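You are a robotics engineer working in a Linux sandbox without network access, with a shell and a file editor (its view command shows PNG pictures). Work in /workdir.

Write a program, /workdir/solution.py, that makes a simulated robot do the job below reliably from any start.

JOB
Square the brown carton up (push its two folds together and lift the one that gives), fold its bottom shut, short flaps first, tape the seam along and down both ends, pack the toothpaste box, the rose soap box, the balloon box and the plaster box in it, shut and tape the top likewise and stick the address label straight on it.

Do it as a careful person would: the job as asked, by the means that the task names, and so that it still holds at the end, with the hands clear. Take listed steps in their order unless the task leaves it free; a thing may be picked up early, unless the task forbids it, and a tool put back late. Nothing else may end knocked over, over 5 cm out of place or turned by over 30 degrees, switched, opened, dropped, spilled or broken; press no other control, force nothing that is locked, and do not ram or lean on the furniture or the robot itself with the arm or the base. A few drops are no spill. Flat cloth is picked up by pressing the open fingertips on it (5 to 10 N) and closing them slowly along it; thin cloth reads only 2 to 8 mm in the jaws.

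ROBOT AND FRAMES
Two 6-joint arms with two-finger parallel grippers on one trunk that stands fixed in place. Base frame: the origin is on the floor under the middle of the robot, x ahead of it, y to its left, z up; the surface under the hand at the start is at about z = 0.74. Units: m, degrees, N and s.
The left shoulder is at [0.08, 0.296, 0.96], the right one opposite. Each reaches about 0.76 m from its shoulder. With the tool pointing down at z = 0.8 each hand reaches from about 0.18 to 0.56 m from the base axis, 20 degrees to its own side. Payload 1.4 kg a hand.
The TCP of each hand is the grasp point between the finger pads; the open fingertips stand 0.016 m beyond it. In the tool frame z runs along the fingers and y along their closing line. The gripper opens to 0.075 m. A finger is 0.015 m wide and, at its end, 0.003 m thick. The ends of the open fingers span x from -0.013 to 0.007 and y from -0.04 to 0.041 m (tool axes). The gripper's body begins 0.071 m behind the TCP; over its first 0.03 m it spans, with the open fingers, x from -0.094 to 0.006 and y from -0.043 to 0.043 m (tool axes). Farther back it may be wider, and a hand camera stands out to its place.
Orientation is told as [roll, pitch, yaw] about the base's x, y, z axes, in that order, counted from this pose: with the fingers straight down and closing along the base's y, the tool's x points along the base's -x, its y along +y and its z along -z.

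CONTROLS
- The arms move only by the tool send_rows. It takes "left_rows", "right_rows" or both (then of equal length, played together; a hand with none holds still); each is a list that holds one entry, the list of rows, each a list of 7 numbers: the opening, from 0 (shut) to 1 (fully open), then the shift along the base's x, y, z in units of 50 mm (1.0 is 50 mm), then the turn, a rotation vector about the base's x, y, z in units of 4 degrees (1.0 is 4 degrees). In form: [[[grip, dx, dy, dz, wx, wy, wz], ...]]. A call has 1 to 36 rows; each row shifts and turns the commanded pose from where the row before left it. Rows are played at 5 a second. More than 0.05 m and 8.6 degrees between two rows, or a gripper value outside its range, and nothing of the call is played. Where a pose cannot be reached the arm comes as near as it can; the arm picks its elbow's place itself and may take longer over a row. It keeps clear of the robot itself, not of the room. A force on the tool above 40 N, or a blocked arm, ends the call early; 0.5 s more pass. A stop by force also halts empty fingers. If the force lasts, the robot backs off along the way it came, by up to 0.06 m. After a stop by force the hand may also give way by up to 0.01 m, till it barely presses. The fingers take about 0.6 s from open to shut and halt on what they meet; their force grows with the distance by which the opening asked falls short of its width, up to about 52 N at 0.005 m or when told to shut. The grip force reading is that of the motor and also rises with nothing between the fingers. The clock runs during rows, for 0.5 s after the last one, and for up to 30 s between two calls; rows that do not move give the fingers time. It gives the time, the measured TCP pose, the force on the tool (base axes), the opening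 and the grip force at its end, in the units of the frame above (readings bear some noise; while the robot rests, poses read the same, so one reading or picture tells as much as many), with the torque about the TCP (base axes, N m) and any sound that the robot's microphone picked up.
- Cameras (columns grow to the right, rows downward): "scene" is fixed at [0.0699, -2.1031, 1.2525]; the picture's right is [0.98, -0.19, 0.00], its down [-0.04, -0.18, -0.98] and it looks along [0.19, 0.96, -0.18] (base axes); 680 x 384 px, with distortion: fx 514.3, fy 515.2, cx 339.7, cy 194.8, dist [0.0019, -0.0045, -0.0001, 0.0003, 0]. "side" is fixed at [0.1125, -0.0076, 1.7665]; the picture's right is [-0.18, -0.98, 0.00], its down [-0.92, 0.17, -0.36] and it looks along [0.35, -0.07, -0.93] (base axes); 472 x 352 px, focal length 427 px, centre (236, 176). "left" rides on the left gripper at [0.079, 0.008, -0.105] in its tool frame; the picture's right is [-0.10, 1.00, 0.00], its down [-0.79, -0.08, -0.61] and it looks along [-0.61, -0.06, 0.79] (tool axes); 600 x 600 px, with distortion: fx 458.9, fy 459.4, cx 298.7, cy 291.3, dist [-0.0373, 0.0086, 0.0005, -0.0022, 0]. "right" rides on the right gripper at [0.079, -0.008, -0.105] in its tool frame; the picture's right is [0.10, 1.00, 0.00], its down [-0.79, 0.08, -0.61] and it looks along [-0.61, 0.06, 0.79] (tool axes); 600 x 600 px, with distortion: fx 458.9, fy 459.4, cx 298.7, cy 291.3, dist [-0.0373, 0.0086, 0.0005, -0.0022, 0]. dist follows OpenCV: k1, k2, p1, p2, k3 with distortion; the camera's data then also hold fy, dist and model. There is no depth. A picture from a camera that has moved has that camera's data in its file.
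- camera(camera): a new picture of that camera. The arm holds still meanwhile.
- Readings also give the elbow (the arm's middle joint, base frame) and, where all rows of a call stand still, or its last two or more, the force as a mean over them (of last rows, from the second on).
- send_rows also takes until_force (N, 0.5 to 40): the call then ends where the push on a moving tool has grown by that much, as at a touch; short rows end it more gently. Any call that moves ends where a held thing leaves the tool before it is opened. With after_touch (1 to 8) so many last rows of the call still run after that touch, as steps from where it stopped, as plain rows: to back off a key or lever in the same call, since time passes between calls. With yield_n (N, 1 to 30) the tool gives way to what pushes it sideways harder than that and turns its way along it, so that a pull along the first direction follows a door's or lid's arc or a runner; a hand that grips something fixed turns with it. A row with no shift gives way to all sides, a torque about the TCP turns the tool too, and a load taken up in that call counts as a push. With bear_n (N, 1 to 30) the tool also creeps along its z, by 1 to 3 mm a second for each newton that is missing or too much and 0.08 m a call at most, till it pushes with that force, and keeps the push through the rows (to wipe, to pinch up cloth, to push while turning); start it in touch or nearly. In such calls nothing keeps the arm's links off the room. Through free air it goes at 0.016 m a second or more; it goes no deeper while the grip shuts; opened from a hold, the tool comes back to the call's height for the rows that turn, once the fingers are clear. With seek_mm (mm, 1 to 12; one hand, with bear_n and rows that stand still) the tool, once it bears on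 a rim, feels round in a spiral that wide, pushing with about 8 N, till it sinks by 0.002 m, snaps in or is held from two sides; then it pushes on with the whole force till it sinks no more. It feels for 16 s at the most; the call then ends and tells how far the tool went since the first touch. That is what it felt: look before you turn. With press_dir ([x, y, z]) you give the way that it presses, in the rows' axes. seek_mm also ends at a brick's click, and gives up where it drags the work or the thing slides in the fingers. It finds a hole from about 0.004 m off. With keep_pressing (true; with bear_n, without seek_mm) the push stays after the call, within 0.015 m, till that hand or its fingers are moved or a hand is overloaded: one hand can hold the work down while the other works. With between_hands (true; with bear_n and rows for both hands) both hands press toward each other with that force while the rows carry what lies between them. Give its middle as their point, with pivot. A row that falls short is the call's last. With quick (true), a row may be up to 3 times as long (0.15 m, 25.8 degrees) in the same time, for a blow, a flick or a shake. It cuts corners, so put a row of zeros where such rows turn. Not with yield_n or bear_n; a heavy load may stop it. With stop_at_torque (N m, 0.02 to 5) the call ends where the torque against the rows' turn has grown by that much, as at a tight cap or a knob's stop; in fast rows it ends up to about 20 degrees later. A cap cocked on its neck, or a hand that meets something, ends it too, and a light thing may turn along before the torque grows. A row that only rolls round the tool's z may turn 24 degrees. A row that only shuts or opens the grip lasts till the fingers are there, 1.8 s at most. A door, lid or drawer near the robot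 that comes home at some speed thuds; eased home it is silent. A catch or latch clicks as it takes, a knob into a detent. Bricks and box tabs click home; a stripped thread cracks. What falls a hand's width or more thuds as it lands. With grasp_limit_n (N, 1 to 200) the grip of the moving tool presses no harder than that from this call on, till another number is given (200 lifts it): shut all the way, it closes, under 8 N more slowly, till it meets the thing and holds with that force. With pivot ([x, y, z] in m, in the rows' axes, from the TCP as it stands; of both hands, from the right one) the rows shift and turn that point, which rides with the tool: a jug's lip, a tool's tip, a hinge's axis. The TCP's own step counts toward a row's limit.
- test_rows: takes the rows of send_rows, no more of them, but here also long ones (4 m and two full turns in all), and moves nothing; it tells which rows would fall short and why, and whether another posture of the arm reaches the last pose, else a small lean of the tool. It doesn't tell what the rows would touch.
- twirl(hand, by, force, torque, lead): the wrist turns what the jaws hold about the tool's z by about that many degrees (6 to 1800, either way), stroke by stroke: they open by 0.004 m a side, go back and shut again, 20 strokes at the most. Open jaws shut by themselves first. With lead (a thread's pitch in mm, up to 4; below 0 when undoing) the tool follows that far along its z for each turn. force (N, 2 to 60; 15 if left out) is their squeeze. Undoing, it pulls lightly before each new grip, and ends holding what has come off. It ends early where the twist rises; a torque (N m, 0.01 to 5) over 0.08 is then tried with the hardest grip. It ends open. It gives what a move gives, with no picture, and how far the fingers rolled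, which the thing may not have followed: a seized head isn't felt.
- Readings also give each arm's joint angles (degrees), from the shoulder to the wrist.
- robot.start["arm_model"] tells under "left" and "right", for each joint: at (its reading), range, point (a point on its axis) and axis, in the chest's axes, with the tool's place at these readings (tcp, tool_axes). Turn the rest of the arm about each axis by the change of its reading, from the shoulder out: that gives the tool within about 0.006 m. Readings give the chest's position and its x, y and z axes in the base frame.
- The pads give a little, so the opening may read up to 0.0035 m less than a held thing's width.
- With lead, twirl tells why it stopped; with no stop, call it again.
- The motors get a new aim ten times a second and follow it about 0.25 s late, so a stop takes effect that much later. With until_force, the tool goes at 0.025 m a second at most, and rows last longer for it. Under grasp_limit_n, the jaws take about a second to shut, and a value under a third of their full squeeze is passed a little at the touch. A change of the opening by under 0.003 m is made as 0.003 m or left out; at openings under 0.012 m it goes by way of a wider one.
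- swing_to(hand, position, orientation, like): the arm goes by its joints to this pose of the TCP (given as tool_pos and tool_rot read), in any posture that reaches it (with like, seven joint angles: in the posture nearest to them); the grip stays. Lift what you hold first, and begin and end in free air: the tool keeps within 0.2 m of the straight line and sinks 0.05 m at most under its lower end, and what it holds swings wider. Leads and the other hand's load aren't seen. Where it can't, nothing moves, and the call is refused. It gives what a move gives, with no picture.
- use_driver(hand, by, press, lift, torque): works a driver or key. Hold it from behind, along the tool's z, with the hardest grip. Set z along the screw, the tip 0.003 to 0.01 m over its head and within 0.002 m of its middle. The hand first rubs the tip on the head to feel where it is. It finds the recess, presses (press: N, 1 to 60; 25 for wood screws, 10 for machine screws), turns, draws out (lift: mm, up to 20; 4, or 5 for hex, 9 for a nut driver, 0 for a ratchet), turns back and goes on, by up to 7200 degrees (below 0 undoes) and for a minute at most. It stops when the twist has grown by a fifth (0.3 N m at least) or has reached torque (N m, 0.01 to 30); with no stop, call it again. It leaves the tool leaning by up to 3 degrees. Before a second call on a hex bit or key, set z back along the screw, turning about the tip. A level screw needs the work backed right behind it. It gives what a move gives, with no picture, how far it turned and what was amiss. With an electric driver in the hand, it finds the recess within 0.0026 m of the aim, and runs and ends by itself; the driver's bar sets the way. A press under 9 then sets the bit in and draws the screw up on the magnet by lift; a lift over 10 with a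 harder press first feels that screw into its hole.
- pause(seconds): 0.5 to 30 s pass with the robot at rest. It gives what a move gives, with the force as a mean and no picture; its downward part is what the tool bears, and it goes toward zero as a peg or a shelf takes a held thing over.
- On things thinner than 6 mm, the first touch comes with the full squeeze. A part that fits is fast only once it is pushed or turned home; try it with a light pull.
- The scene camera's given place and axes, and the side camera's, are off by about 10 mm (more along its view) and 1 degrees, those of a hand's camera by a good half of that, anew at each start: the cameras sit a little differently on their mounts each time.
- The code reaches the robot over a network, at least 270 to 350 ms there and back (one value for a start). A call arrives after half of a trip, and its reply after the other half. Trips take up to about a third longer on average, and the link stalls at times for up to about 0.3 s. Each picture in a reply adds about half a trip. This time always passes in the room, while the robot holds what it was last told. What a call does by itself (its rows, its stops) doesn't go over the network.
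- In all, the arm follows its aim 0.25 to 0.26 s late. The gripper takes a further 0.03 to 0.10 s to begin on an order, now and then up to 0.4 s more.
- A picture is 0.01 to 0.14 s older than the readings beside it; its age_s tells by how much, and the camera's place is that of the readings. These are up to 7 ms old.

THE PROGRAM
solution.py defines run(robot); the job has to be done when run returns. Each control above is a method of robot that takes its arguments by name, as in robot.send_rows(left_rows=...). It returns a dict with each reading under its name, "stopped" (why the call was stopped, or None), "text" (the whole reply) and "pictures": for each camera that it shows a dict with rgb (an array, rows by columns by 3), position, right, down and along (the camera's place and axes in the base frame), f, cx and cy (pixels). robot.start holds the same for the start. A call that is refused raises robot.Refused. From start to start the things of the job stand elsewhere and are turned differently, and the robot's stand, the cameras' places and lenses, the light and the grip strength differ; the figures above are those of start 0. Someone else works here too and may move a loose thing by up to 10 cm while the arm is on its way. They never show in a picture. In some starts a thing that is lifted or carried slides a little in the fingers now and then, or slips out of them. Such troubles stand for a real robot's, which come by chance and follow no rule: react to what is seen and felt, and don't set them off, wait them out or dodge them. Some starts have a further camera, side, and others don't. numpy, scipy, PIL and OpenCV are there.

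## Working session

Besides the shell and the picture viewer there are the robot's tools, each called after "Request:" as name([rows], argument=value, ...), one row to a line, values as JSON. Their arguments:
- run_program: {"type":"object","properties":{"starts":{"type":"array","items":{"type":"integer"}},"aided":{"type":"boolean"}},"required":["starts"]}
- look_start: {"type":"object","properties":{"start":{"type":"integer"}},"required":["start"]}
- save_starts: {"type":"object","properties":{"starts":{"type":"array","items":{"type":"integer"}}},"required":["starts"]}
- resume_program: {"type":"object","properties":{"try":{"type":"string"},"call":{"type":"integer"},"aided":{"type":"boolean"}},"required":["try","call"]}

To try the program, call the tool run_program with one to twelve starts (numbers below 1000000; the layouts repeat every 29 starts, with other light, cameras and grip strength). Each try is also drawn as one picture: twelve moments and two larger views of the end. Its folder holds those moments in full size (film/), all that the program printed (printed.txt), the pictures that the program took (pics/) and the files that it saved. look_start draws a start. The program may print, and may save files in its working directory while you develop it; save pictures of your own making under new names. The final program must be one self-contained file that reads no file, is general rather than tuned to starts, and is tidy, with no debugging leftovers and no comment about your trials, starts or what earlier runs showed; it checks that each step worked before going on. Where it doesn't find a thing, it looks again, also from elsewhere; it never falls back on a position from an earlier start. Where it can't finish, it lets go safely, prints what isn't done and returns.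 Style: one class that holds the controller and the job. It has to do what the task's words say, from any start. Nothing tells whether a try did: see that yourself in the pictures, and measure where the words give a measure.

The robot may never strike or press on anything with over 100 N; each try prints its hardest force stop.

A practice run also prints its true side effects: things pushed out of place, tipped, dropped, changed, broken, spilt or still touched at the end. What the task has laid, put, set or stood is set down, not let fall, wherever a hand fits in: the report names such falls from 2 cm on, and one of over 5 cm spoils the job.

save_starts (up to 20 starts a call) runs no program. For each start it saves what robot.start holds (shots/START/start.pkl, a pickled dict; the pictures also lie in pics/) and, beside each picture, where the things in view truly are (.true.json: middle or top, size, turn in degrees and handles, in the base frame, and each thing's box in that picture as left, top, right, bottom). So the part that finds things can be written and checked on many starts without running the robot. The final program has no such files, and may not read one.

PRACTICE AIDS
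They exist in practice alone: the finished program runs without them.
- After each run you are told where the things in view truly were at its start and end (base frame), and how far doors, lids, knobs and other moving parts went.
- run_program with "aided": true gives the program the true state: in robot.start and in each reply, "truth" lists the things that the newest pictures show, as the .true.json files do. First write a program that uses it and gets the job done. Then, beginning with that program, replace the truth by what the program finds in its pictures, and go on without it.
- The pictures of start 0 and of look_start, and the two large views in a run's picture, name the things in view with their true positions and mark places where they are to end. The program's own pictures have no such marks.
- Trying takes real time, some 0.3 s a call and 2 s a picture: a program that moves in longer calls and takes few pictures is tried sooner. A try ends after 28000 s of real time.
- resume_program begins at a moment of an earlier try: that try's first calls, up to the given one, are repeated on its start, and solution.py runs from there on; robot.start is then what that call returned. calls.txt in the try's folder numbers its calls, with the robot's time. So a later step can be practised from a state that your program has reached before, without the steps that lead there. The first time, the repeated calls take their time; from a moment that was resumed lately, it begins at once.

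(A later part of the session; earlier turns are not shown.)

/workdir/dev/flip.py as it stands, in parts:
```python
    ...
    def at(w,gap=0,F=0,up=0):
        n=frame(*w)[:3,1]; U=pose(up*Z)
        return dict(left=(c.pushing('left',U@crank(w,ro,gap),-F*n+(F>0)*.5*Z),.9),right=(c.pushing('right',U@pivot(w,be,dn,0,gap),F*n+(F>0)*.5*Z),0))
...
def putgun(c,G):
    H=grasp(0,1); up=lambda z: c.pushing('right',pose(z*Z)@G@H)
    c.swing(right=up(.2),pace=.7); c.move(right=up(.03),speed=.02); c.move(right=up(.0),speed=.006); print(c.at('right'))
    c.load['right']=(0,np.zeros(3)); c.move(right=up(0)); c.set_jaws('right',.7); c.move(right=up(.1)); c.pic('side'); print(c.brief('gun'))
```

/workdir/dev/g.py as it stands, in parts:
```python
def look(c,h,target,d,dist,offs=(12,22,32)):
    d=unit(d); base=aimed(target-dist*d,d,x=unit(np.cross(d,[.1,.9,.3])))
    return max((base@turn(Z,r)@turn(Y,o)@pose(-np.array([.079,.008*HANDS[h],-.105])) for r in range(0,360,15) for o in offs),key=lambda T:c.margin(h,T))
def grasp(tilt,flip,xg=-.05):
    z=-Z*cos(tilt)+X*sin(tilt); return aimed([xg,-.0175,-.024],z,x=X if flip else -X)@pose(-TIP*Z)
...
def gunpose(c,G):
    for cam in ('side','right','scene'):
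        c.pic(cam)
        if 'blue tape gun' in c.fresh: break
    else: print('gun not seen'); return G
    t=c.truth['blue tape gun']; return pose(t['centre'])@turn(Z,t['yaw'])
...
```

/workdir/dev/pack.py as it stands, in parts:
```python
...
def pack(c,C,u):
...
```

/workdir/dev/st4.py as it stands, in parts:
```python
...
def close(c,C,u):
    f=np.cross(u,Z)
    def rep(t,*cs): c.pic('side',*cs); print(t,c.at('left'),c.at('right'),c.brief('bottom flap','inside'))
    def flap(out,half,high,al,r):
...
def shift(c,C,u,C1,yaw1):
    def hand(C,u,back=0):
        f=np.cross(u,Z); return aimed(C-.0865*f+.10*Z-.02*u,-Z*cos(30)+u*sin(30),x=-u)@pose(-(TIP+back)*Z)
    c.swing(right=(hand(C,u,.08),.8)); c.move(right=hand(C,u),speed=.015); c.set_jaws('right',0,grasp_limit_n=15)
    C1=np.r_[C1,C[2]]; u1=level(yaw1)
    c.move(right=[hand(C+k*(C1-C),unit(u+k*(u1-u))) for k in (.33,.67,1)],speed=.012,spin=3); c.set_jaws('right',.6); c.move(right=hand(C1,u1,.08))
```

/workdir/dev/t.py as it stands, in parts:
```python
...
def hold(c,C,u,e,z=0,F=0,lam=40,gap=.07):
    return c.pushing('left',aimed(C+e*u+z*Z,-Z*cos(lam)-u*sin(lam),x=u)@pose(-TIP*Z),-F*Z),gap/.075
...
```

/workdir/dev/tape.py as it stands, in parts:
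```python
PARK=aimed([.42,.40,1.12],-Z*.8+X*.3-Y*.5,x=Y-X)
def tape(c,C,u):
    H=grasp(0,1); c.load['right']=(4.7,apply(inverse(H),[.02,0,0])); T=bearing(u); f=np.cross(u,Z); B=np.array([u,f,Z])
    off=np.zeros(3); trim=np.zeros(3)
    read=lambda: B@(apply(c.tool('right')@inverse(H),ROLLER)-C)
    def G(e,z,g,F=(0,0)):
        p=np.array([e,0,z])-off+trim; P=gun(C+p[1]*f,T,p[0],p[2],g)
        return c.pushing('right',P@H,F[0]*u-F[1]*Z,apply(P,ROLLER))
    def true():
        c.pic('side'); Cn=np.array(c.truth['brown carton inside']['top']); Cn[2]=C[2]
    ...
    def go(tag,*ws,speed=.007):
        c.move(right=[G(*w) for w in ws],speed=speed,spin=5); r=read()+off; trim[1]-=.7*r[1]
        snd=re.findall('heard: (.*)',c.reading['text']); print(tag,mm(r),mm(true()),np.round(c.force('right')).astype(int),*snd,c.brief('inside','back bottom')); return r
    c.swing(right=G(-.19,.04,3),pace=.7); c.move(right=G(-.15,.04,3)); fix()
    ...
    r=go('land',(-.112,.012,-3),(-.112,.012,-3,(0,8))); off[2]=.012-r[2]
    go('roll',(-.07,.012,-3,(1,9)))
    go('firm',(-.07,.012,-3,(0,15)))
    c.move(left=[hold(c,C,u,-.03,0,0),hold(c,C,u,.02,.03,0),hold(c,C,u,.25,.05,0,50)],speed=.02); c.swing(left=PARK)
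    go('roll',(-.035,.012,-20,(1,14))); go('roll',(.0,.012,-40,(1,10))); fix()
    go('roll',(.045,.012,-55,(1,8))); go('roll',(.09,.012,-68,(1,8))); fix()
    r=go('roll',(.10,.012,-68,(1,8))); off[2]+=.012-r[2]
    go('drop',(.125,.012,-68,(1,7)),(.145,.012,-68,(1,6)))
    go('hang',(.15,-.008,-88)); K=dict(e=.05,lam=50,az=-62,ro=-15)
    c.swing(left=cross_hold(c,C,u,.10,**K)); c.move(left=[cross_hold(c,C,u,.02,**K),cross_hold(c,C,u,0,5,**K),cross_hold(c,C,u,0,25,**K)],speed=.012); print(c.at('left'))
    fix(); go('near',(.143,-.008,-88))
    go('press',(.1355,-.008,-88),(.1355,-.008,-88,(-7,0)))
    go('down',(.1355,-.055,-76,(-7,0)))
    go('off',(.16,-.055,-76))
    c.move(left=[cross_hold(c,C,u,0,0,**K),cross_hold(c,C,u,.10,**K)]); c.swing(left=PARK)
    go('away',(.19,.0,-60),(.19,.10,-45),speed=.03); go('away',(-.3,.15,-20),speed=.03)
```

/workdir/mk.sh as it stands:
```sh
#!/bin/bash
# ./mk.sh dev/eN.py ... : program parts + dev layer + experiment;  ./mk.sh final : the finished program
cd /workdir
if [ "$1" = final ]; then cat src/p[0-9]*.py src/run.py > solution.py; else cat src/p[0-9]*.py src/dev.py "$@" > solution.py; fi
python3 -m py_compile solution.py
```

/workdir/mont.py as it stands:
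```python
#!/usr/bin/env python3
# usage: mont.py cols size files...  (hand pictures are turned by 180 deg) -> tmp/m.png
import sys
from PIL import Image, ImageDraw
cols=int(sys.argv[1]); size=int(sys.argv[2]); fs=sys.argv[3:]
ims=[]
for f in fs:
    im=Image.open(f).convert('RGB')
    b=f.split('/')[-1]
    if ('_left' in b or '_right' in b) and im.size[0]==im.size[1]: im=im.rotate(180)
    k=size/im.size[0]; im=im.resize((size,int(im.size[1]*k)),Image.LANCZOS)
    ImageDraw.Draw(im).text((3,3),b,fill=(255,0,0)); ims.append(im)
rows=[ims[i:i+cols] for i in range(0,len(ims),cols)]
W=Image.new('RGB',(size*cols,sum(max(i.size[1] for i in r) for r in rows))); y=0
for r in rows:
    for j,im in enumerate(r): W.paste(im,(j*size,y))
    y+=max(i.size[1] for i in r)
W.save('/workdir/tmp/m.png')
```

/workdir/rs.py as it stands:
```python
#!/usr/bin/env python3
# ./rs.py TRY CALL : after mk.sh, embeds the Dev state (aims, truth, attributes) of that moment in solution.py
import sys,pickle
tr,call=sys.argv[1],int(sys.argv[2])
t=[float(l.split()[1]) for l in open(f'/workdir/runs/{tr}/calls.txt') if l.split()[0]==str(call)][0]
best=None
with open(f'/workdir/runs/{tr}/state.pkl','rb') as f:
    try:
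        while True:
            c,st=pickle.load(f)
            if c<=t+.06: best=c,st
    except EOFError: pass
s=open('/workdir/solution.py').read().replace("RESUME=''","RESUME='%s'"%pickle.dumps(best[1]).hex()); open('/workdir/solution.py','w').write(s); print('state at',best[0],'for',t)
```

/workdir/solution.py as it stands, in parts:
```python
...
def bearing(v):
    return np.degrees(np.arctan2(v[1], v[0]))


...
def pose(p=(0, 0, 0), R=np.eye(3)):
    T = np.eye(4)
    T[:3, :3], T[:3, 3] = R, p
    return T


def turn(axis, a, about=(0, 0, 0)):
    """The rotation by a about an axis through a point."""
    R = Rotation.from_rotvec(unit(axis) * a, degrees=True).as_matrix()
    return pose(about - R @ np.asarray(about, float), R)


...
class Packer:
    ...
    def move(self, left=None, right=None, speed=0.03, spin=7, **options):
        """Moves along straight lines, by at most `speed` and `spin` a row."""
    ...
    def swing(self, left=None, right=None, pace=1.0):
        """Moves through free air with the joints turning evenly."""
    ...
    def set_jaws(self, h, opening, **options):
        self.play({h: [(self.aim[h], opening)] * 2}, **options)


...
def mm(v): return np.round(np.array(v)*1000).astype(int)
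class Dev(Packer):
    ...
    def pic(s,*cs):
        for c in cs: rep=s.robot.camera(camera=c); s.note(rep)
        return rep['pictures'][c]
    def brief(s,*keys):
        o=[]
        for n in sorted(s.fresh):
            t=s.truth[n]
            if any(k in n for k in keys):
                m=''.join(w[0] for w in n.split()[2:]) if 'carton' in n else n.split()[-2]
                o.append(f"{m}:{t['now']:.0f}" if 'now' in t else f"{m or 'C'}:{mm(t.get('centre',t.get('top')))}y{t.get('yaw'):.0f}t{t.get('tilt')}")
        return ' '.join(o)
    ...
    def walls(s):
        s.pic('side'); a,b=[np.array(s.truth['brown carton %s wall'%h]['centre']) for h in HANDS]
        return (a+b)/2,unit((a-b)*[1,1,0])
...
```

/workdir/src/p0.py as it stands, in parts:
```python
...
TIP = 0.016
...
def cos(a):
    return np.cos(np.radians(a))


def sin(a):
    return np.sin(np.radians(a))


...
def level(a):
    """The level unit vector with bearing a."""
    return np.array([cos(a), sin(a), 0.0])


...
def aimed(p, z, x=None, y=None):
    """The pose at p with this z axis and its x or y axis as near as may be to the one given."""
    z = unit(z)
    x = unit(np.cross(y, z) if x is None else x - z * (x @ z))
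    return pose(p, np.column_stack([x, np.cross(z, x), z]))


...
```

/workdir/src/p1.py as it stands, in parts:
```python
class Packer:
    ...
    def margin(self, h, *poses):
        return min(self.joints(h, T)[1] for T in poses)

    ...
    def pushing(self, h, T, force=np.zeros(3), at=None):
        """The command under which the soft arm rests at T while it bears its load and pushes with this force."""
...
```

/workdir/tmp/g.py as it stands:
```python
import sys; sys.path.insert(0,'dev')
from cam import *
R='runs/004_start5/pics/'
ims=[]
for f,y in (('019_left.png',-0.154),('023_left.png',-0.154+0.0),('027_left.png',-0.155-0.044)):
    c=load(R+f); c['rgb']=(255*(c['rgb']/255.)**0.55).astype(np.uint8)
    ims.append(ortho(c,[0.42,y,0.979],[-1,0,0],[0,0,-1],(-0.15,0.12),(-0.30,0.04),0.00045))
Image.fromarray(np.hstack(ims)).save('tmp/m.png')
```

```bash
cd /workdir
tail -3 runs/056_start3/calls.txt; sed -i 's/^def tape(c,C,u):/def tape(c,C,u,g0=-88,g1=-76,K=dict(e=.05,lam=50,az=-62,ro=-15)):/; s/; K=dict(e=.05,lam=50,az=-62,ro=-15)$//; s/-.008,-88/-.008,g0/g; s/-.055,-76/-.055,g1/g' dev/tape.py && cat > dev/e32.py <<'E'
def run(robot):
    c=Dev(robot)
    C,u=c.walls(); shift(c,C,u,(.465,-.11),100)
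    C,u=c.walls(); print(mm(C),bearing(u)); close(c,C,u)
    G=gunpose(c,pose([.443,-.464,.769])@turn(Z,79)); H=grasp(0,1); up=lambda z,T: pose(z*Z)@T
    c.swing(right=(up(.09,G@H),.7)); c.move(right=[up(.03,G@H),G@H],speed=.012); c.set_jaws('right',0,grasp_limit_n=200)
    c.move(right=up(.2,G@H),speed=.015)
    C,u=c.walls(); C[2]=.845
    c.move(left=[hold(c,C,u,.10,.02,lam=55),hold(c,C,u,.10,.08,lam=45)],speed=.015); C,u=c.walls(); C[2]=.845; print(c.brief('top flap'))
    c.move(left=[hold(c,C,u,-.03,.08),hold(c,C,u,-.03,.05)]); c.move(left=[hold(c,C,u,-.03,.035,6),hold(c,C,u,-.03,0,15),hold(c,C,u,-.03,0,22)],speed=.008)
    C,u=c.walls(); C[2]=.845; print(mm(C),bearing(u),c.at('left'),c.brief('top flap'))
    tape(c,C,u,-80,-72,dict(e=.045,lam=35,az=-52,ro=0)); c.pic('side','scene')
E
./mk.sh dev/g.py dev/t.py dev/tape.py dev/flip.py dev/st4.py dev/pack.py dev/e32.py && sed -i "s/c.brief('bottom flap','inside')/c.brief('top flap','inside')/; s/c.brief('inside','back bottom')/c.brief('inside','back top')/" solution.py
```

```text
261 499.3 s send_rows
262 502.6 s send_rows
263 502.9 s camera
```

```bash
cd /workdir && ./rs.py 056_start3 263
```

```text
state at 502.6 for 502.9
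```

Request:
resume_program(try="056_start3", call=263, aided=true)

```text
start 3: the program ran to its end; ended at 695 s after 98 calls; force stops 1, the hardest at 41 N; side effects: sa gun is still touched; picture: runs/057_start3/film.png
truly, at the start (base frame, m): toothpaste box middle [0.31, 0.191, 0.756], turned 104.0 degrees; brown carton inside top [0.405, -0.005, 0.828], turned -90.0 degrees; rose soap box middle [0.419, 0.245, 0.755], turned 168.0 degrees; balloon box middle [0.351, 0.367, 0.758], turned 138.0 degrees; plaster box middle [0.335, -0.37, 0.753], turned -93.0 degrees; address label middle [0.535, 0.24, 0.815], turned -90.0 degrees; blue tape gun middle [0.484, -0.441, 0.769], turned 10.0 degrees; brown carton right bottom flap middle [0.36, -0.21, 0.745], turned to -0.0 degrees (shut 90.0, open 0.0); brown carton back bottom flap middle [0.356, -0.175, 0.752], turned to 0.0 degrees (shut 90.0, open 0.0); brown carton right wall middle [0.45, -0.21, 0.745], turned to 2.0 degrees (shut 90.0, open 0.0); brown carton back wall middle [0.45, -0.175, 0.752], turned to 178.0 degrees (shut 90.0, open 0.0); brown carton right top flap middle [0.54, -0.21, 0.745], turned to -0.0 degrees (shut 90.0, open 0.0); brown carton back top flap middle [0.544, -0.175, 0.752], turned to 0.0 degrees (shut 90.0, open 0.0)
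truly, at the end (base frame, m): brown carton middle [0.548, -0.093, 0.792], turned -77.0 degrees; address label middle [0.535, 0.24, 0.815], turned -90.0 degrees; blue tape gun middle [0.545, -0.399, 1.157], turned -76.0 degrees; label feeder middle [0.561, 0.24, 0.777], turned -90.0 degrees; brown carton right top flap middle [0.482, -0.188, 0.839], turned to 90.0 degrees (shut 90.0, open 0.0); brown carton right wall middle [0.491, -0.23, 0.792], turned to 91.0 degrees (shut 90.0, open 0.0); brown carton front top flap middle [0.506, -0.103, 0.843], turned to 90.3 degrees (shut 90.0, open 0.0)
truly, parts that move: brown carton right bottom flap turns from 90 (shut) to 0 (open) degrees: -0 at the start, -0 to 89.9 on the way, 89.7 at the end; brown carton back bottom flap turns from 90 (shut) to 0 (open) degrees: 0 at the start, 0 to 90.2 on the way, 90 at the end; brown carton right wall turns from 90 (shut) to 0 (open) degrees: 2 at the start, 2 to 92 on the way, 91 at the end; brown carton back wall turns from 90 (shut) to 0 (open) degrees: 178 at the start, 88 to 178 on the way, 89 at the end; brown carton right top flap turns from 90 (shut) to 0 (open) degrees: -0 at the start, -0 to 121.3 on the way, 90 at the end; brown carton back top flap turns from 90 (shut) to 0 (open) degrees: 0 at the start, -2.2 to 90.3 on the way, 90.3 at the end; brown carton left top flap turns from 90 (shut) to 0 (open) degrees: 1.4 at the start, -7.3 to 133.1 on the way, 90 at the end; brown carton left wall turns from 90 (shut) to 0 (open) degrees: 92 at the start, 91 to 92 on the way, 91 at the end
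[ 462 -108  792] 99.1922430928458
shorts l tip[481 -25 811] F[ 0 -2  2] w0 r tip[ 510 -182  813] F[0 1 4] w0 btf:-1 ftf:-1 ltf:133 rtf:121
turned l tip[481 -34 832] F[ 1 -2  1] w0 r tip[ 464 -149  973] F[-1  0  0] w0 btf:-1 ftf:-1 ltf:108 rtf:65
bridge l tip[481 -34 832] F[ 0 -1  1] w0 r tip[445 -57 830] F[-2 -1  3] w0 btf:-1 ftf:-1 ltf:108 rtf:102
fork l tip[532  -9 899] F[-3  1  1] w49 r tip[445 -57 830] F[0 0 4] w0 btf:-1 ftf:-1 ltf:100 rtf:102
lean l tip[493 -15 880] F[3 0 7] w3 r tip[445 -56 831] F[-1 -1  3] w0 btf:-1 ftf:46 ltf:99 rtf:101
out l tip[492 -15 880] F[ 1 -1  7] w3 r tip[364 -73 913] F[-2 -1 -1] w0 btf:1 ftf:46 ltf:85 rtf:89
far1 l tip[476 -15 877] F[3 4 9] w33 r tip[369 -62 910] F[-4 -2  1] w0 btf:6 ftf:47 ltf:85 rtf:89
near l tip[470 -18 875] F[3 0 5] w33 r tip[ 434 -119  843] F[0 3 6] w0 btf:90 ftf:55 ltf:90 rtf:90
far l tip[450 -20 845] F[ 0  1 16] w56 r tip[ 434 -120  842] F[0 3 5] w0 btf:90 ftf:90 ltf:90 rtf:90
held l tip[449 -20 845] F[ 0  0 16] w56 r tip[ 445 -195  925] F[ 0  0 -2] w0 btf:90 ftf:90 ltf:90 rtf:90
  !! 587s reach right -4 [ 451 -516  961] [-34  49  39  92  90  67]
btf:53 ftf:53 ltf:88 rtf:88
[ 462 -110  845] 103.52316065041602 l tip[ 463 -129  841] F[-3  2 24] w70 btf:90 ftf:90 ltf:90 rtf:90
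air [-160   -2  -47] [-150   -1  -38] [-1  0 -2] btf:90
press [-137    2  -48] [-135    3  -39] [ 3 -6 -2] rip btf:90
up [-85 -13   9] [-77 -14  17] [ 1  0 -6] rip btf:90
hover [-112   10   30] [-104   10   38] [ 1  0 -2] btf:90
land [-113   -9    2] [-103  -11   11] [-2  0  0] btf:90
roll [-67   4  10] [-56   1  12] [ 0 -2  4] rip, rip btf:90
firm [-69   0   7] [-56   1  11] [2 0 6] btf:90
roll [-30   7  13] [-15   5  12] [-1 -3 10] rip, rip btf:90
roll [ 5  8 20] [15  0 12] [ 1 -2  8] rip btf:90
roll [42  0 23] [46 -6 11] [ 1 -2  5] rip, rip btf:90
roll [88 -3 25] [ 89 -11  11] [ 0 -3  7] rip, rip btf:90
roll [97 -2 25] [98 -4 12] [-1 -3  6] btf:90
drop [165   1 -13] [172   1 -21] [-1 -3 -2] rip btf:90
hang [152  -3  -8] [154  -6 -19] [ 0 -2 -4] btf:90
l tip[441 -59 837] F[-1  1 24] w38
near [144  -3 -11] [147  -6 -21] [ 0  2 -4] btf:90
press [132  -5  -8] [137  -4 -19] [ 0 10 -6] rip btf:90
down [129   0 -43] [137  -1 -52] [-2  7 -3] rip btf:90
off [161   4 -52] [165   5 -63] [ 0 -1 -3] btf:90
away [191   0 102] [206   4  96] [ 1  4 -5] snap btf:90
away [-302    1  154] [-298   15  162] [-1  1 -4]
```

```bash
cd /workdir
tail -2 runs/057_start3/calls.txt; ls runs/057_start3/pics | tail -4
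```

```text
360 694.5 s camera
361 695.0 s camera
421_side.json
421_side.png
422_scene.json
422_scene.png
```

View /workdir/runs/057_start3/film.png

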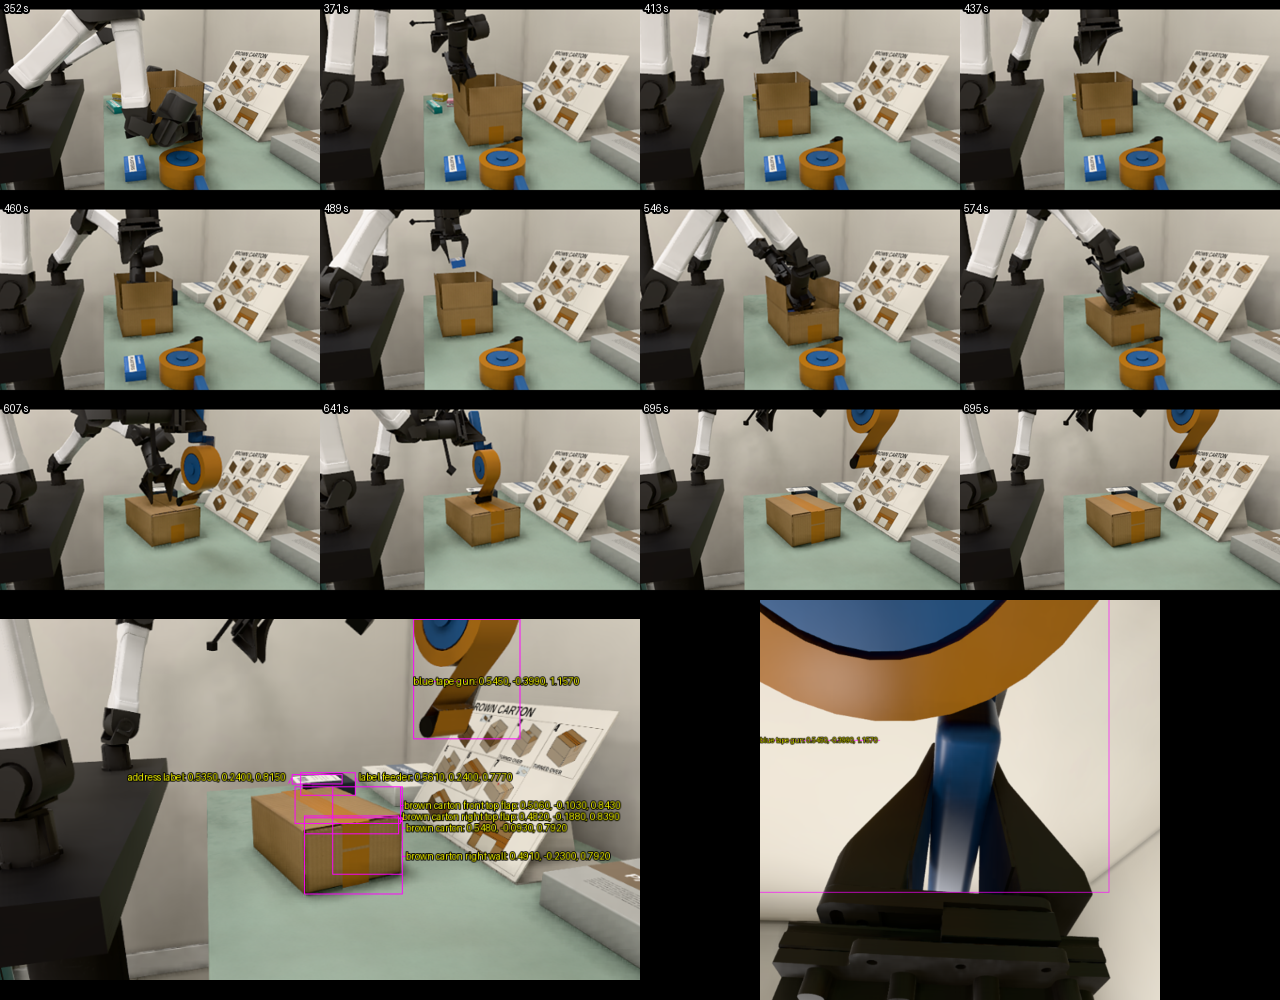

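```bash
cd /workdir && cat > dev/e33.py <<'E'
def run(robot):
    c=Dev(robot); putgun(c,pose([.44,-.47,.769])@turn(Z,82))
    L=np.array([.535,.24,.815])
    c.swing(left=(look(c,'left',L-.05*X,[.9,-.1,-.25],.2),1),right=look(c,'right',np.array([.64,-.16,.80]),[.8,.2,-.6],.26)); c.pic('left','right')
    c.swing(left=look(c,'left',L,[.4,0,-.9],.24)); c.pic('left')
    c.swing(left=look(c,'left',L-.03*X,[.4,-.85,-.3],.2)); c.pic('left')
E
./mk.sh dev/g.py dev/t.py dev/tape.py dev/flip.py dev/st4.py dev/pack.py dev/e33.py && ./rs.py 057_start3 361
```

```text
state at 693.8 for 695.0
```

Request:
resume_program(try="057_start3", call=361, aided=true)

```text
start 3: the program ran to its end; ended at 723 s after 14 calls; force stops 0; side effects: none; picture: runs/058_start3/film.png
truly, at the start (base frame, m): toothpaste box middle [0.31, 0.191, 0.756], turned 104.0 degrees; brown carton inside top [0.405, -0.005, 0.828], turned -90.0 degrees; rose soap box middle [0.419, 0.245, 0.755], turned 168.0 degrees; balloon box middle [0.351, 0.367, 0.758], turned 138.0 degrees; plaster box middle [0.335, -0.37, 0.753], turned -93.0 degrees; address label middle [0.535, 0.24, 0.815], turned -90.0 degrees; blue tape gun middle [0.484, -0.441, 0.769], turned 10.0 degrees; brown carton right bottom flap middle [0.36, -0.21, 0.745], turned to -0.0 degrees (shut 90.0, open 0.0); brown carton back bottom flap middle [0.356, -0.175, 0.752], turned to 0.0 degrees (shut 90.0, open 0.0); brown carton right wall middle [0.45, -0.21, 0.745], turned to 2.0 degrees (shut 90.0, open 0.0); brown carton back wall middle [0.45, -0.175, 0.752], turned to 178.0 degrees (shut 90.0, open 0.0); brown carton right top flap middle [0.54, -0.21, 0.745], turned to -0.0 degrees (shut 90.0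, open 0.0); brown carton back top flap middle [0.544, -0.175, 0.752], turned to 0.0 degrees (shut 90.0, open 0.0)
truly, at the end (base frame, m): brown carton middle [0.548, -0.093, 0.792], turned -77.0 degrees; address label middle [0.535, 0.24, 0.815], turned -90.0 degrees; brown carton right top flap middle [0.482, -0.188, 0.839], turned to 90.0 degrees (shut 90.0, open 0.0); label feeder middle [0.561, 0.24, 0.777], turned -90.0 degrees; brown carton front top flap middle [0.506, -0.103, 0.843], turned to 90.3 degrees (shut 90.0, open 0.0); brown carton right wall middle [0.491, -0.23, 0.792], turned to 91.0 degrees (shut 90.0, open 0.0); brown carton back top flap middle [0.42, -0.12, 0.843], turned to 90.3 degrees (shut 90.0, open 0.0); brown carton front bottom flap middle [0.506, -0.103, 0.742], turned to 90.0 degrees (shut 90.0, open 0.0); brown carton left top flap middle [0.444, -0.035, 0.839], turned to 90.0 degrees (shut 90.0, open 0.0); brown carton back wall middle [0.378, -0.13, 0.792], turned to 89.0 degrees (shut 90.0, open 0.0); brown carton back bottom flap middle [0.42, -0.12, 0.742], turned to 90.0 degrees (shut 90.0, open 0.0); brown carton left wall middle [0.435, 0.007, 0.792], turned to 91.0 degrees (shut 90.0, open 0.0); blue tape gun middle [0.445, -0.465, 0.769], turned 79.0 degrees; leaflet middle [0.829, -0.09, 0.873], turned -90.0 degrees; white paper ream middle [0.835, 0.33, 0.766], turned -92.0 degrees; grey paper ream middle [0.835, -0.51, 0.766], turned -88.0 degrees
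truly, parts that move: brown carton right bottom flap turns from 90 (shut) to 0 (open) degrees: -0 at the start, -0 to 89.9 on the way, 89.7 at the end; brown carton back bottom flap turns from 90 (shut) to 0 (open) degrees: 0 at the start, 0 to 90.2 on the way, 90 at the end; brown carton right wall turns from 90 (shut) to 0 (open) degrees: 2 at the start, 2 to 92 on the way, 91 at the end; brown carton back wall turns from 90 (shut) to 0 (open) degrees: 178 at the start, 88 to 178 on the way, 89 at the end; brown carton right top flap turns from 90 (shut) to 0 (open) degrees: -0 at the start, -0 to 121.3 on the way, 90 at the end; brown carton back top flap turns from 90 (shut) to 0 (open) degrees: 0 at the start, -2.2 to 90.3 on the way, 90.3 at the end; brown carton left top flap turns from 90 (shut) to 0 (open) degrees: -0.5 at the start, -0.5 to 133.1 on the way, 90 at the end; brown carton left wall turns from 90 (shut) to 0 (open) degrees: 92 at the start, 91 to 92 on the way, 91 at the end
r tip[ 451 -519  748] F[0 0 2] w22
tape:[ 445 -465  769]y79t0
```

```bash
cd /workdir && ./mont.py 2 600 $(ls runs/058_start3/pics/*_left.png runs/058_start3/pics/*_right.png | sort | tail -4)
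```

```text
(no output)
```

View /workdir/tmp/m.png

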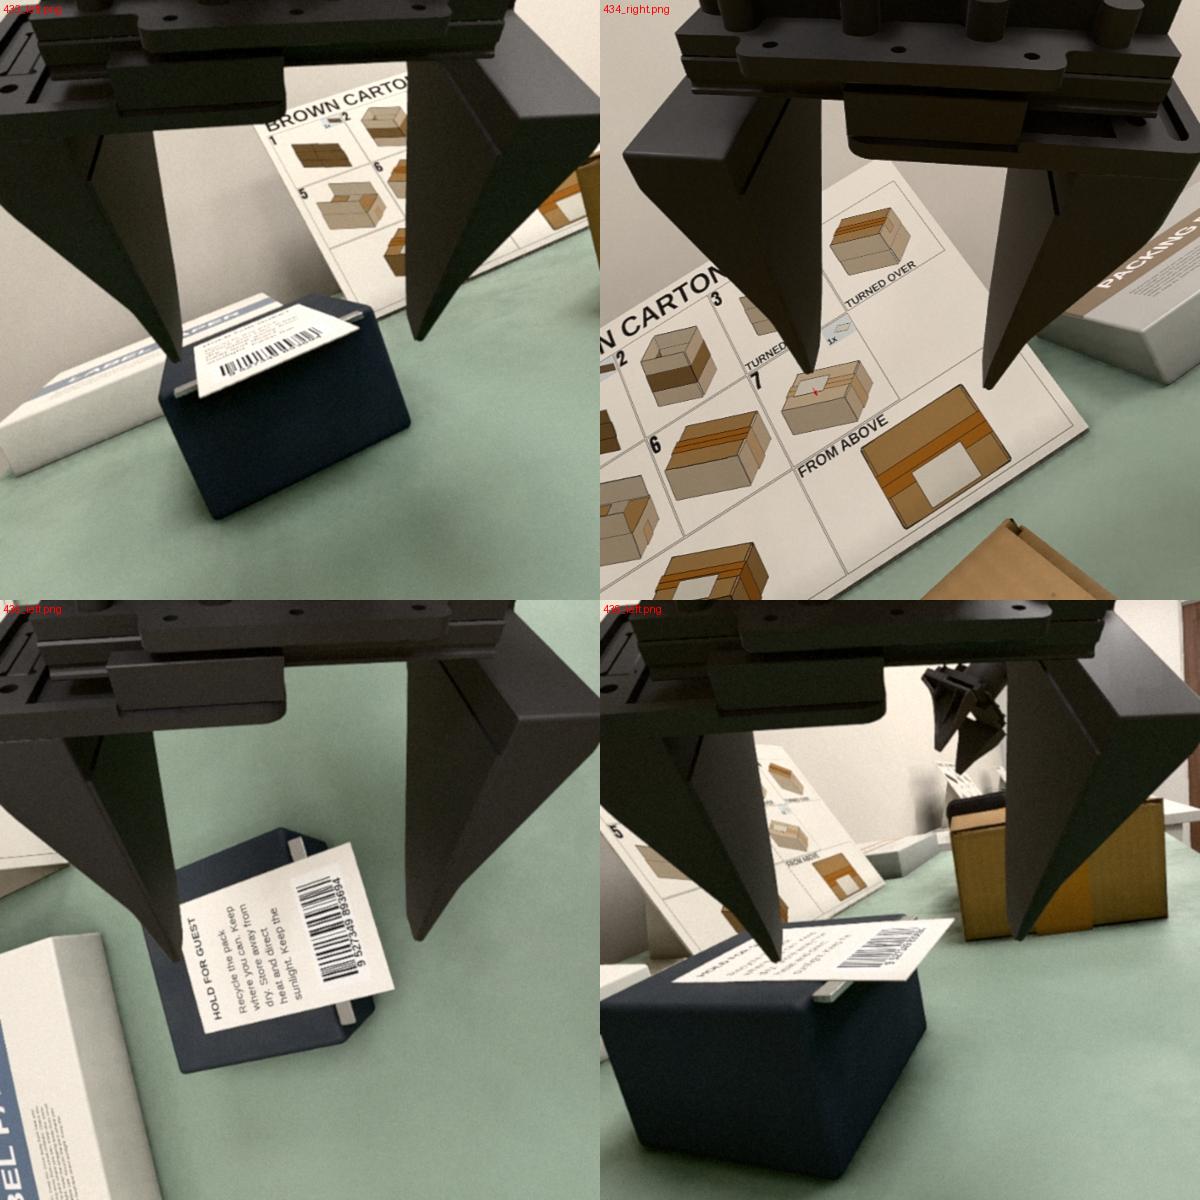

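```bash
cd /workdir && tail -1 runs/058_start3/calls.txt && cat > dev/lab.py <<'E'
def nip(p,a,tilt,sg=1,back=0):
    z=a*cos(tilt)-Z*sin(tilt); return aimed(p,z,x=sg*np.cross(Z,a))@pose(-(TIP+back)*Z)
def lrep(c,tag,*cs):
    c.pic('side',*cs); t=c.truth['address label']; print(tag,c.at('left'),mm(t['centre']),t['yaw'],t['tilt'],t['size'],t['foot_top_z'],re.findall('heard: (.*)',c.reading['text']))
E
cat > dev/e34.py <<'E'
def run(robot):
    c=Dev(robot); L=np.array([.535,.24,.815]); a=level(0); p=L-.043*a
    c.swing(left=(nip(p+.06*Z,a,30,1,.05),.35),right=look(c,'right',L-.03*X,[0,1,-.15],.33))
    c.move(left=[nip(p-.04*a,a,30),nip(p,a,30)],speed=.01); lrep(c,'at','left','right')
    c.set_jaws('left',0,grasp_limit_n=15); lrep(c,'shut','left','right')
    for d,z in ((0,.015),(0,.035),(0,.06),(.0,.10),(0,.15)):
        c.move(left=nip(p+d*a+z*Z,a,30),speed=.008); lrep(c,'up%d'%(z*1000),'right')
    c.pic('left')
E
./mk.sh dev/g.py dev/t.py dev/lab.py dev/e34.py && ./rs.py 058_start3 375
```

```text
375 722.6 s camera
state at 722.2 for 722.6
```

Request:
resume_program(try="058_start3", call=375, aided=true)

```text
start 3: the program ran to its end; ended at 749 s after 25 calls; force stops 0; side effects: sa label is still touched; picture: runs/059_start3/film.png
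truly, at the start (base frame, m): toothpaste box middle [0.31, 0.191, 0.756], turned 104.0 degrees; brown carton inside top [0.405, -0.005, 0.828], turned -90.0 degrees; rose soap box middle [0.419, 0.245, 0.755], turned 168.0 degrees; balloon box middle [0.351, 0.367, 0.758], turned 138.0 degrees; plaster box middle [0.335, -0.37, 0.753], turned -93.0 degrees; address label middle [0.535, 0.24, 0.815], turned -90.0 degrees; blue tape gun middle [0.484, -0.441, 0.769], turned 10.0 degrees; brown carton right bottom flap middle [0.36, -0.21, 0.745], turned to -0.0 degrees (shut 90.0, open 0.0); brown carton back bottom flap middle [0.356, -0.175, 0.752], turned to 0.0 degrees (shut 90.0, open 0.0); brown carton right wall middle [0.45, -0.21, 0.745], turned to 2.0 degrees (shut 90.0, open 0.0); brown carton back wall middle [0.45, -0.175, 0.752], turned to 178.0 degrees (shut 90.0, open 0.0); brown carton right top flap middle [0.54, -0.21, 0.745], turned to -0.0 degrees (shut 90.0, open 0.0); brown carton back top flap middle [0.544, -0.175, 0.752], turned to 0.0 degrees (shut 90.0, open 0.0)
truly, at the end (base frame, m): brown carton middle [0.548, -0.093, 0.792], turned -77.0 degrees; address label middle [0.524, 0.239, 0.933], turned -89.0 degrees; brown carton left wall middle [0.435, 0.007, 0.792], turned to 91.0 degrees (shut 90.0, open 0.0); brown carton front top flap middle [0.506, -0.103, 0.843], turned to 90.3 degrees (shut 90.0, open 0.0); brown carton back top flap middle [0.421, -0.12, 0.843], turned to 90.3 degrees (shut 90.0, open 0.0); brown carton front bottom flap middle [0.506, -0.103, 0.742], turned to 90.0 degrees (shut 90.0, open 0.0); brown carton back bottom flap middle [0.421, -0.12, 0.742], turned to 90.0 degrees (shut 90.0, open 0.0);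 label feeder middle [0.561, 0.24, 0.777], turned -90.0 degrees; brown carton back wall middle [0.378, -0.13, 0.792], turned to 89.0 degrees (shut 90.0, open 0.0); brown carton right top flap middle [0.482, -0.188, 0.839], turned to 90.0 degrees (shut 90.0, open 0.0); brown carton right wall middle [0.491, -0.23, 0.792], turned to 91.0 degrees (shut 90.0, open 0.0); leaflet middle [0.829, -0.09, 0.873], turned -90.0 degrees; white paper ream middle [0.835, 0.33, 0.766], turned -92.0 degrees
truly, parts that move: brown carton right bottom flap turns from 90 (shut) to 0 (open) degrees: -0 at the start, -0 to -0 on the way, -0 at the end; brown carton back bottom flap turns from 90 (shut) to 0 (open) degrees: 0 at the start, 0 to 90 on the way, 90 at the end; brown carton right wall turns from 90 (shut) to 0 (open) degrees: 2 at the start, 2 to 91 on the way, 91 at the end; brown carton back wall turns from 90 (shut) to 0 (open) degrees: 178 at the start, 89 to 178 on the way, 89 at the end; brown carton right top flap turns from 90 (shut) to 0 (open) degrees: -0 at the start, -0 to 90 on the way, 90 at the end; brown carton back top flap turns from 90 (shut) to 0 (open) degrees: 0 at the start, 0 to 90.3 on the way, 90.3 at the end; brown carton front top flap turns from 90 (shut) to 0 (open) degrees: 90.3 at the start, 90.3 to 90.3 on the way, 90.3 at the end; brown carton front bottom flap turns from 90 (shut) to 0 (open) degrees: 90 at the start, 90 to 90 on the way, 90 at the end
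at l tip[490 242 815] F[0 0 0] w26 [535 240 815] -90.0 0 [0.076, 0.114, 0.0] [0.814, 0.816] []
shut l tip[496 242 826] F[ 0 -1  3] w0 [540 240 824] -89.0 0 [0.076, 0.114, 0.0] [0.815, 0.832] []
up15 l tip[491 243 831] F[ 0  0 -1] w0 [535 241 826] -89.0 4 [0.076, 0.114, 0.0] [0.815, 0.837] []
up35 l tip[490 243 850] F[ 2  0 -1] w0 [532 241 836] -89.0 21 [0.076, 0.114, 0.0] [0.815, 0.856] []
up60 l tip[490 242 874] F[ 0  0 -2] w0 [526 241 847] -89.0 37 [0.076, 0.114, 0.0] [0.815, 0.88] []
up100 l tip[490 243 915] F[ 1 -1 -1] w0 [522 241 884] -89.0 42 [0.076, 0.114, 0.0] [0.848, 0.92] []
up150 l tip[491 240 964] F[ 0  0 -1] w0 [524 239 933] -89.0 42 [0.076, 0.114, 0.0] [0.897, 0.97] []
```

```bash
cd /workdir && ./mont.py 3 420 $(ls runs/059_start3/pics/*_left.png runs/059_start3/pics/*_right.png | sort | tail -10 | sed '5d')
```

```text
(no output)
```

View /workdir/tmp/m.png

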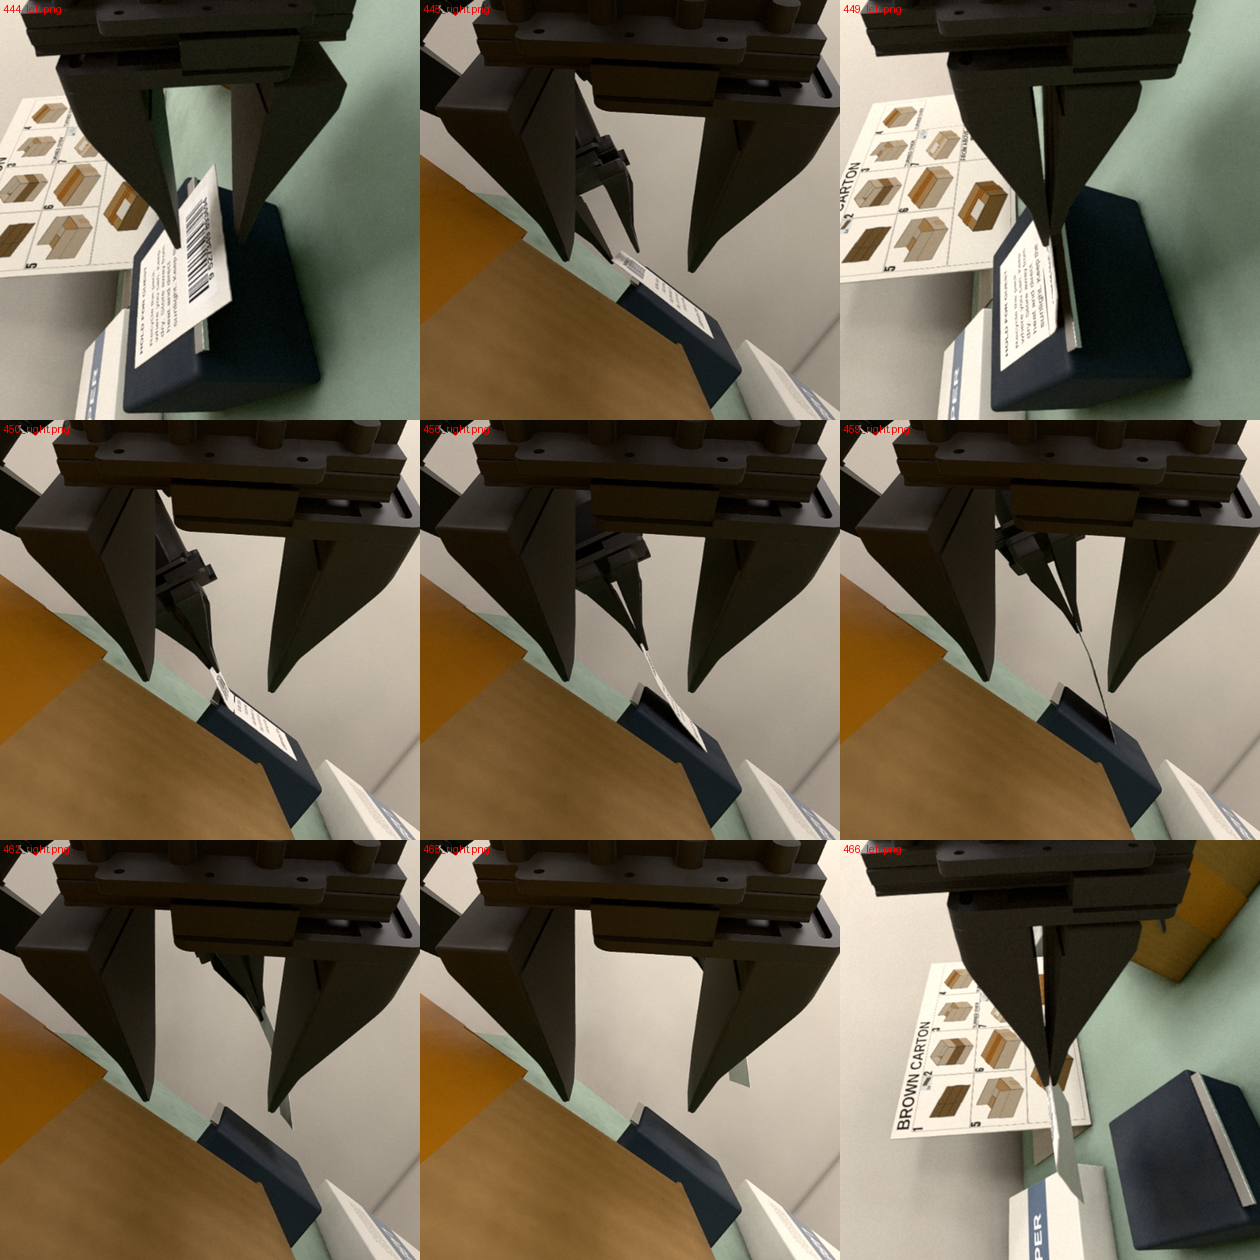

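```bash
cd /workdir && tail -1 runs/059_start3/calls.txt && cat > dev/e35.py <<'E'
def run(robot):
    c=Dev(robot); C=np.array([.463,-.112,.845]); u=level(103); f=np.cross(u,Z); S=C-.038*f
    def Lh(ang,z=0,tilt=30): return nip(S-.057*u+.101*(u*cos(ang)+Z*sin(ang))+z*Z,-u,tilt)
    def R(e,z=0,F=0,v=0): return c.pushing('right',aimed(S+e*u+v*f+z*Z,-Z*cos(25)+u*sin(25),x=-u)@pose(-TIP*Z),-F*Z),0
    print(c.margin('left',Lh(42,.03),Lh(5)),c.margin('right',R(-.04)[0],R(.05)[0]))
    c.swing(right=look(c,'right',S+.02*u,-f*.2+u*.9-.35*Z,.3)); c.swing(left=Lh(42,.04)); lrep(c,'hover','right')
    c.move(left=Lh(42,.0),speed=.008); lrep(c,'touch','right')
    c.move(left=[Lh(30),Lh(20)],speed=.008); lrep(c,'20','right')
    c.move(left=[Lh(10,tilt=32),Lh(6,tilt=33)],speed=.008); lrep(c,'6','right','scene')
    c.swing(right=R(-.045,.04)); c.move(right=[R(-.045),R(-.045,0,5)],speed=.008); lrep(c,'press '+c.at('right'),'right','scene')
    c.move(right=R(-.0,0,5),speed=.008); lrep(c,'wipe '+c.at('right'),'right','scene')
    c.set_jaws('left',.16); lrep(c,'open','right')
    c.move(left=pose(.035*u+.005*Z)@c.aim['left'],speed=.006); lrep(c,'back','right','scene')
    c.move(left=pose(.08*u+.06*Z)@c.aim['left']); c.move(right=R(.052,0,5),speed=.008); lrep(c,'wipe '+c.at('right'),'right')
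    c.move(right=[R(.052),R(.052,.08)]); c.swing(right=look(c,'right',S,f*.3-Z,.3)); lrep(c,'end','right','scene'); print(c.brief('carton'))
E
./mk.sh dev/g.py dev/t.py dev/lab.py dev/e35.py && ./rs.py 059_start3 400
```

```text
400 749.1 s camera
state at 747.8 for 749.1
```

Request:
resume_program(try="059_start3", call=400, aided=true)

```text
start 3: the program ran to its end; ended at 803 s after 40 calls; force stops 0; side effects: sa label is still touched; sa label does not stay where it was left; picture: runs/060_start3/film.png
truly, at the start (base frame, m): toothpaste box middle [0.31, 0.191, 0.756], turned 104.0 degrees; brown carton inside top [0.405, -0.005, 0.828], turned -90.0 degrees; rose soap box middle [0.419, 0.245, 0.755], turned 168.0 degrees; balloon box middle [0.351, 0.367, 0.758], turned 138.0 degrees; plaster box middle [0.335, -0.37, 0.753], turned -93.0 degrees; address label middle [0.535, 0.24, 0.815], turned -90.0 degrees; blue tape gun middle [0.484, -0.441, 0.769], turned 10.0 degrees; brown carton right bottom flap middle [0.36, -0.21, 0.745], turned to -0.0 degrees (shut 90.0, open 0.0); brown carton back bottom flap middle [0.356, -0.175, 0.752], turned to 0.0 degrees (shut 90.0, open 0.0); brown carton right wall middle [0.45, -0.21, 0.745], turned to 2.0 degrees (shut 90.0, open 0.0); brown carton back wall middle [0.45, -0.175, 0.752], turned to 178.0 degrees (shut 90.0, open 0.0); brown carton right top flap middle [0.54, -0.21, 0.745], turned to -0.0 degrees (shut 90.0, open 0.0); brown carton back top flap middle [0.544, -0.175, 0.752], turned to 0.0 degrees (shut 90.0, open 0.0)
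truly, at the end (base frame, m): brown carton middle [0.374, -0.208, 0.792], turned -104.0 degrees; address label middle [0.405, 0.011, 0.877], turned -119.0 degrees; brown carton front top flap middle [0.332, -0.197, 0.843], turned to 90.2 degrees (shut 90.0, open 0.0); brown carton left wall middle [0.32, -0.067, 0.792], turned to 91.0 degrees (shut 90.0, open 0.0); brown carton back top flap middle [0.248, -0.173, 0.843], turned to 90.2 degrees (shut 90.0, open 0.0); brown carton right top flap middle [0.272, -0.262, 0.839], turned to 89.9 degrees (shut 90.0, open 0.0); brown carton back wall middle [0.206, -0.162, 0.792], turned to 89.0 degrees (shut 90.0, open 0.0); brown carton front bottom flap middle [0.332, -0.197, 0.742], turned to 90.0 degrees (shut 90.0, open 0.0); brown carton back bottom flap middle [0.248, -0.173, 0.742], turned to 90.0 degrees (shut 90.0, open 0.0); brown carton right wall middle [0.26, -0.303, 0.792], turned to 91.0 degrees (shut 90.0, open 0.0); label feeder middle [0.561, 0.24, 0.777], turned -90.0 degrees; blue tape gun middle [0.445, -0.465, 0.769], turned 79.0 degrees
truly, parts that move: brown carton right bottom flap turns from 90 (shut) to 0 (open) degrees: -0 at the start, -0 to -0 on the way, -0 at the end; brown carton back bottom flap turns from 90 (shut) to 0 (open) degrees: 0 at the start, 0 to 90 on the way, 90 at the end; brown carton right wall turns from 90 (shut) to 0 (open) degrees: 2 at the start, 2 to 91 on the way, 91 at the end; brown carton back wall turns from 90 (shut) to 0 (open) degrees: 178 at the start, 89 to 178 on the way, 89 at the end; brown carton right top flap turns from 90 (shut) to 0 (open) degrees: -0 at the start, -0 to 90 on the way, 89.9 at the end; brown carton back top flap turns from 90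 (shut) to 0 (open) degrees: 0 at the start, 0 to 90.3 on the way, 90.2 at the end; brown carton front top flap turns from 90 (shut) to 0 (open) degrees: 90.3 at the start, 90.2 to 90.3 on the way, 90.2 at the end; brown carton front bottom flap turns from 90 (shut) to 0 (open) degrees: 90 at the start, 90 to 90 on the way, 90 at the end
7.435005804053532 30.43806630597325
hover l tip[ 422 -102  952] F[-1  2 -1] w0 [ 426 -134  918] -165.0 44 [0.076, 0.114, 0.0] [0.881, 0.955] []
touch l tip[ 421 -102  913] F[0 1 1] w0 [ 425 -133  878] -165.0 44 [0.076, 0.114, 0.0] [0.841, 0.915] []
20 l tip[415 -83 880] F[0 0 1] w0 [ 421 -121  852] -165.0 31 [0.076, 0.114, 0.0] [0.821, 0.882] []
6 l tip[415 -79 858] F[0 1 1] w0 [ 424 -117  838] -165.0 29 [0.076, 0.114, 0.0] [0.799, 0.877] []
press r tip[ 437 -168  842] F[0 0 1] w0 l tip[415 -79 858] F[-1  0  1] w0 [ 424 -116  835] -165.0 33 [0.076, 0.114, 0.0] [0.794, 0.877] []
wipe r tip[ 424 -123  842] F[0 0 0] w0 l tip[415 -79 858] F[0 1 1] w0 [ 424 -116  835] -165.0 33 [0.076, 0.114, 0.0] [0.793, 0.877] []
open l tip[414 -78 856] F[0 0 1] w12 [ 422 -106  819] -140.0 54 [0.076, 0.114, 0.0] [0.765, 0.872] []
back l tip[406 -42 859] F[ 1 -1  0] w12 [421 -67 818] -126.0 56 [0.076, 0.114, 0.0] [0.762, 0.873] []
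  !! 791s reach left -5 [387  47 929] [  27    2  139   -5   50 -123]
wipe r tip[413 -71 842] F[-3 -1 -1] w0 l tip[388  33 919] F[ 2  0 -1] w12 [405  10 877] -120.0 59 [0.076, 0.114, 0.0] [0.821, 0.934] []
end l tip[388  33 919] F[0 0 1] w12 [405  11 877] -119.0 59 [0.076, 0.114, 0.0] [0.82, 0.933] []
C:[ 374 -208  792]y-104t90 bbf:90 btf:90 bw:89 fbf:90 ftf:90 lw:91 rtf:90 rw:91
```

```bash
cd /workdir && ./mont.py 3 420 $(ls runs/060_start3/pics/*_side.png | sort | tail -11 | sed -n '1p;2p;5p') $(ls runs/060_start3/pics/*_scene.png | sort | tail -5 | sed -n '1p;4p;5p')
```

```text
(no output)
```

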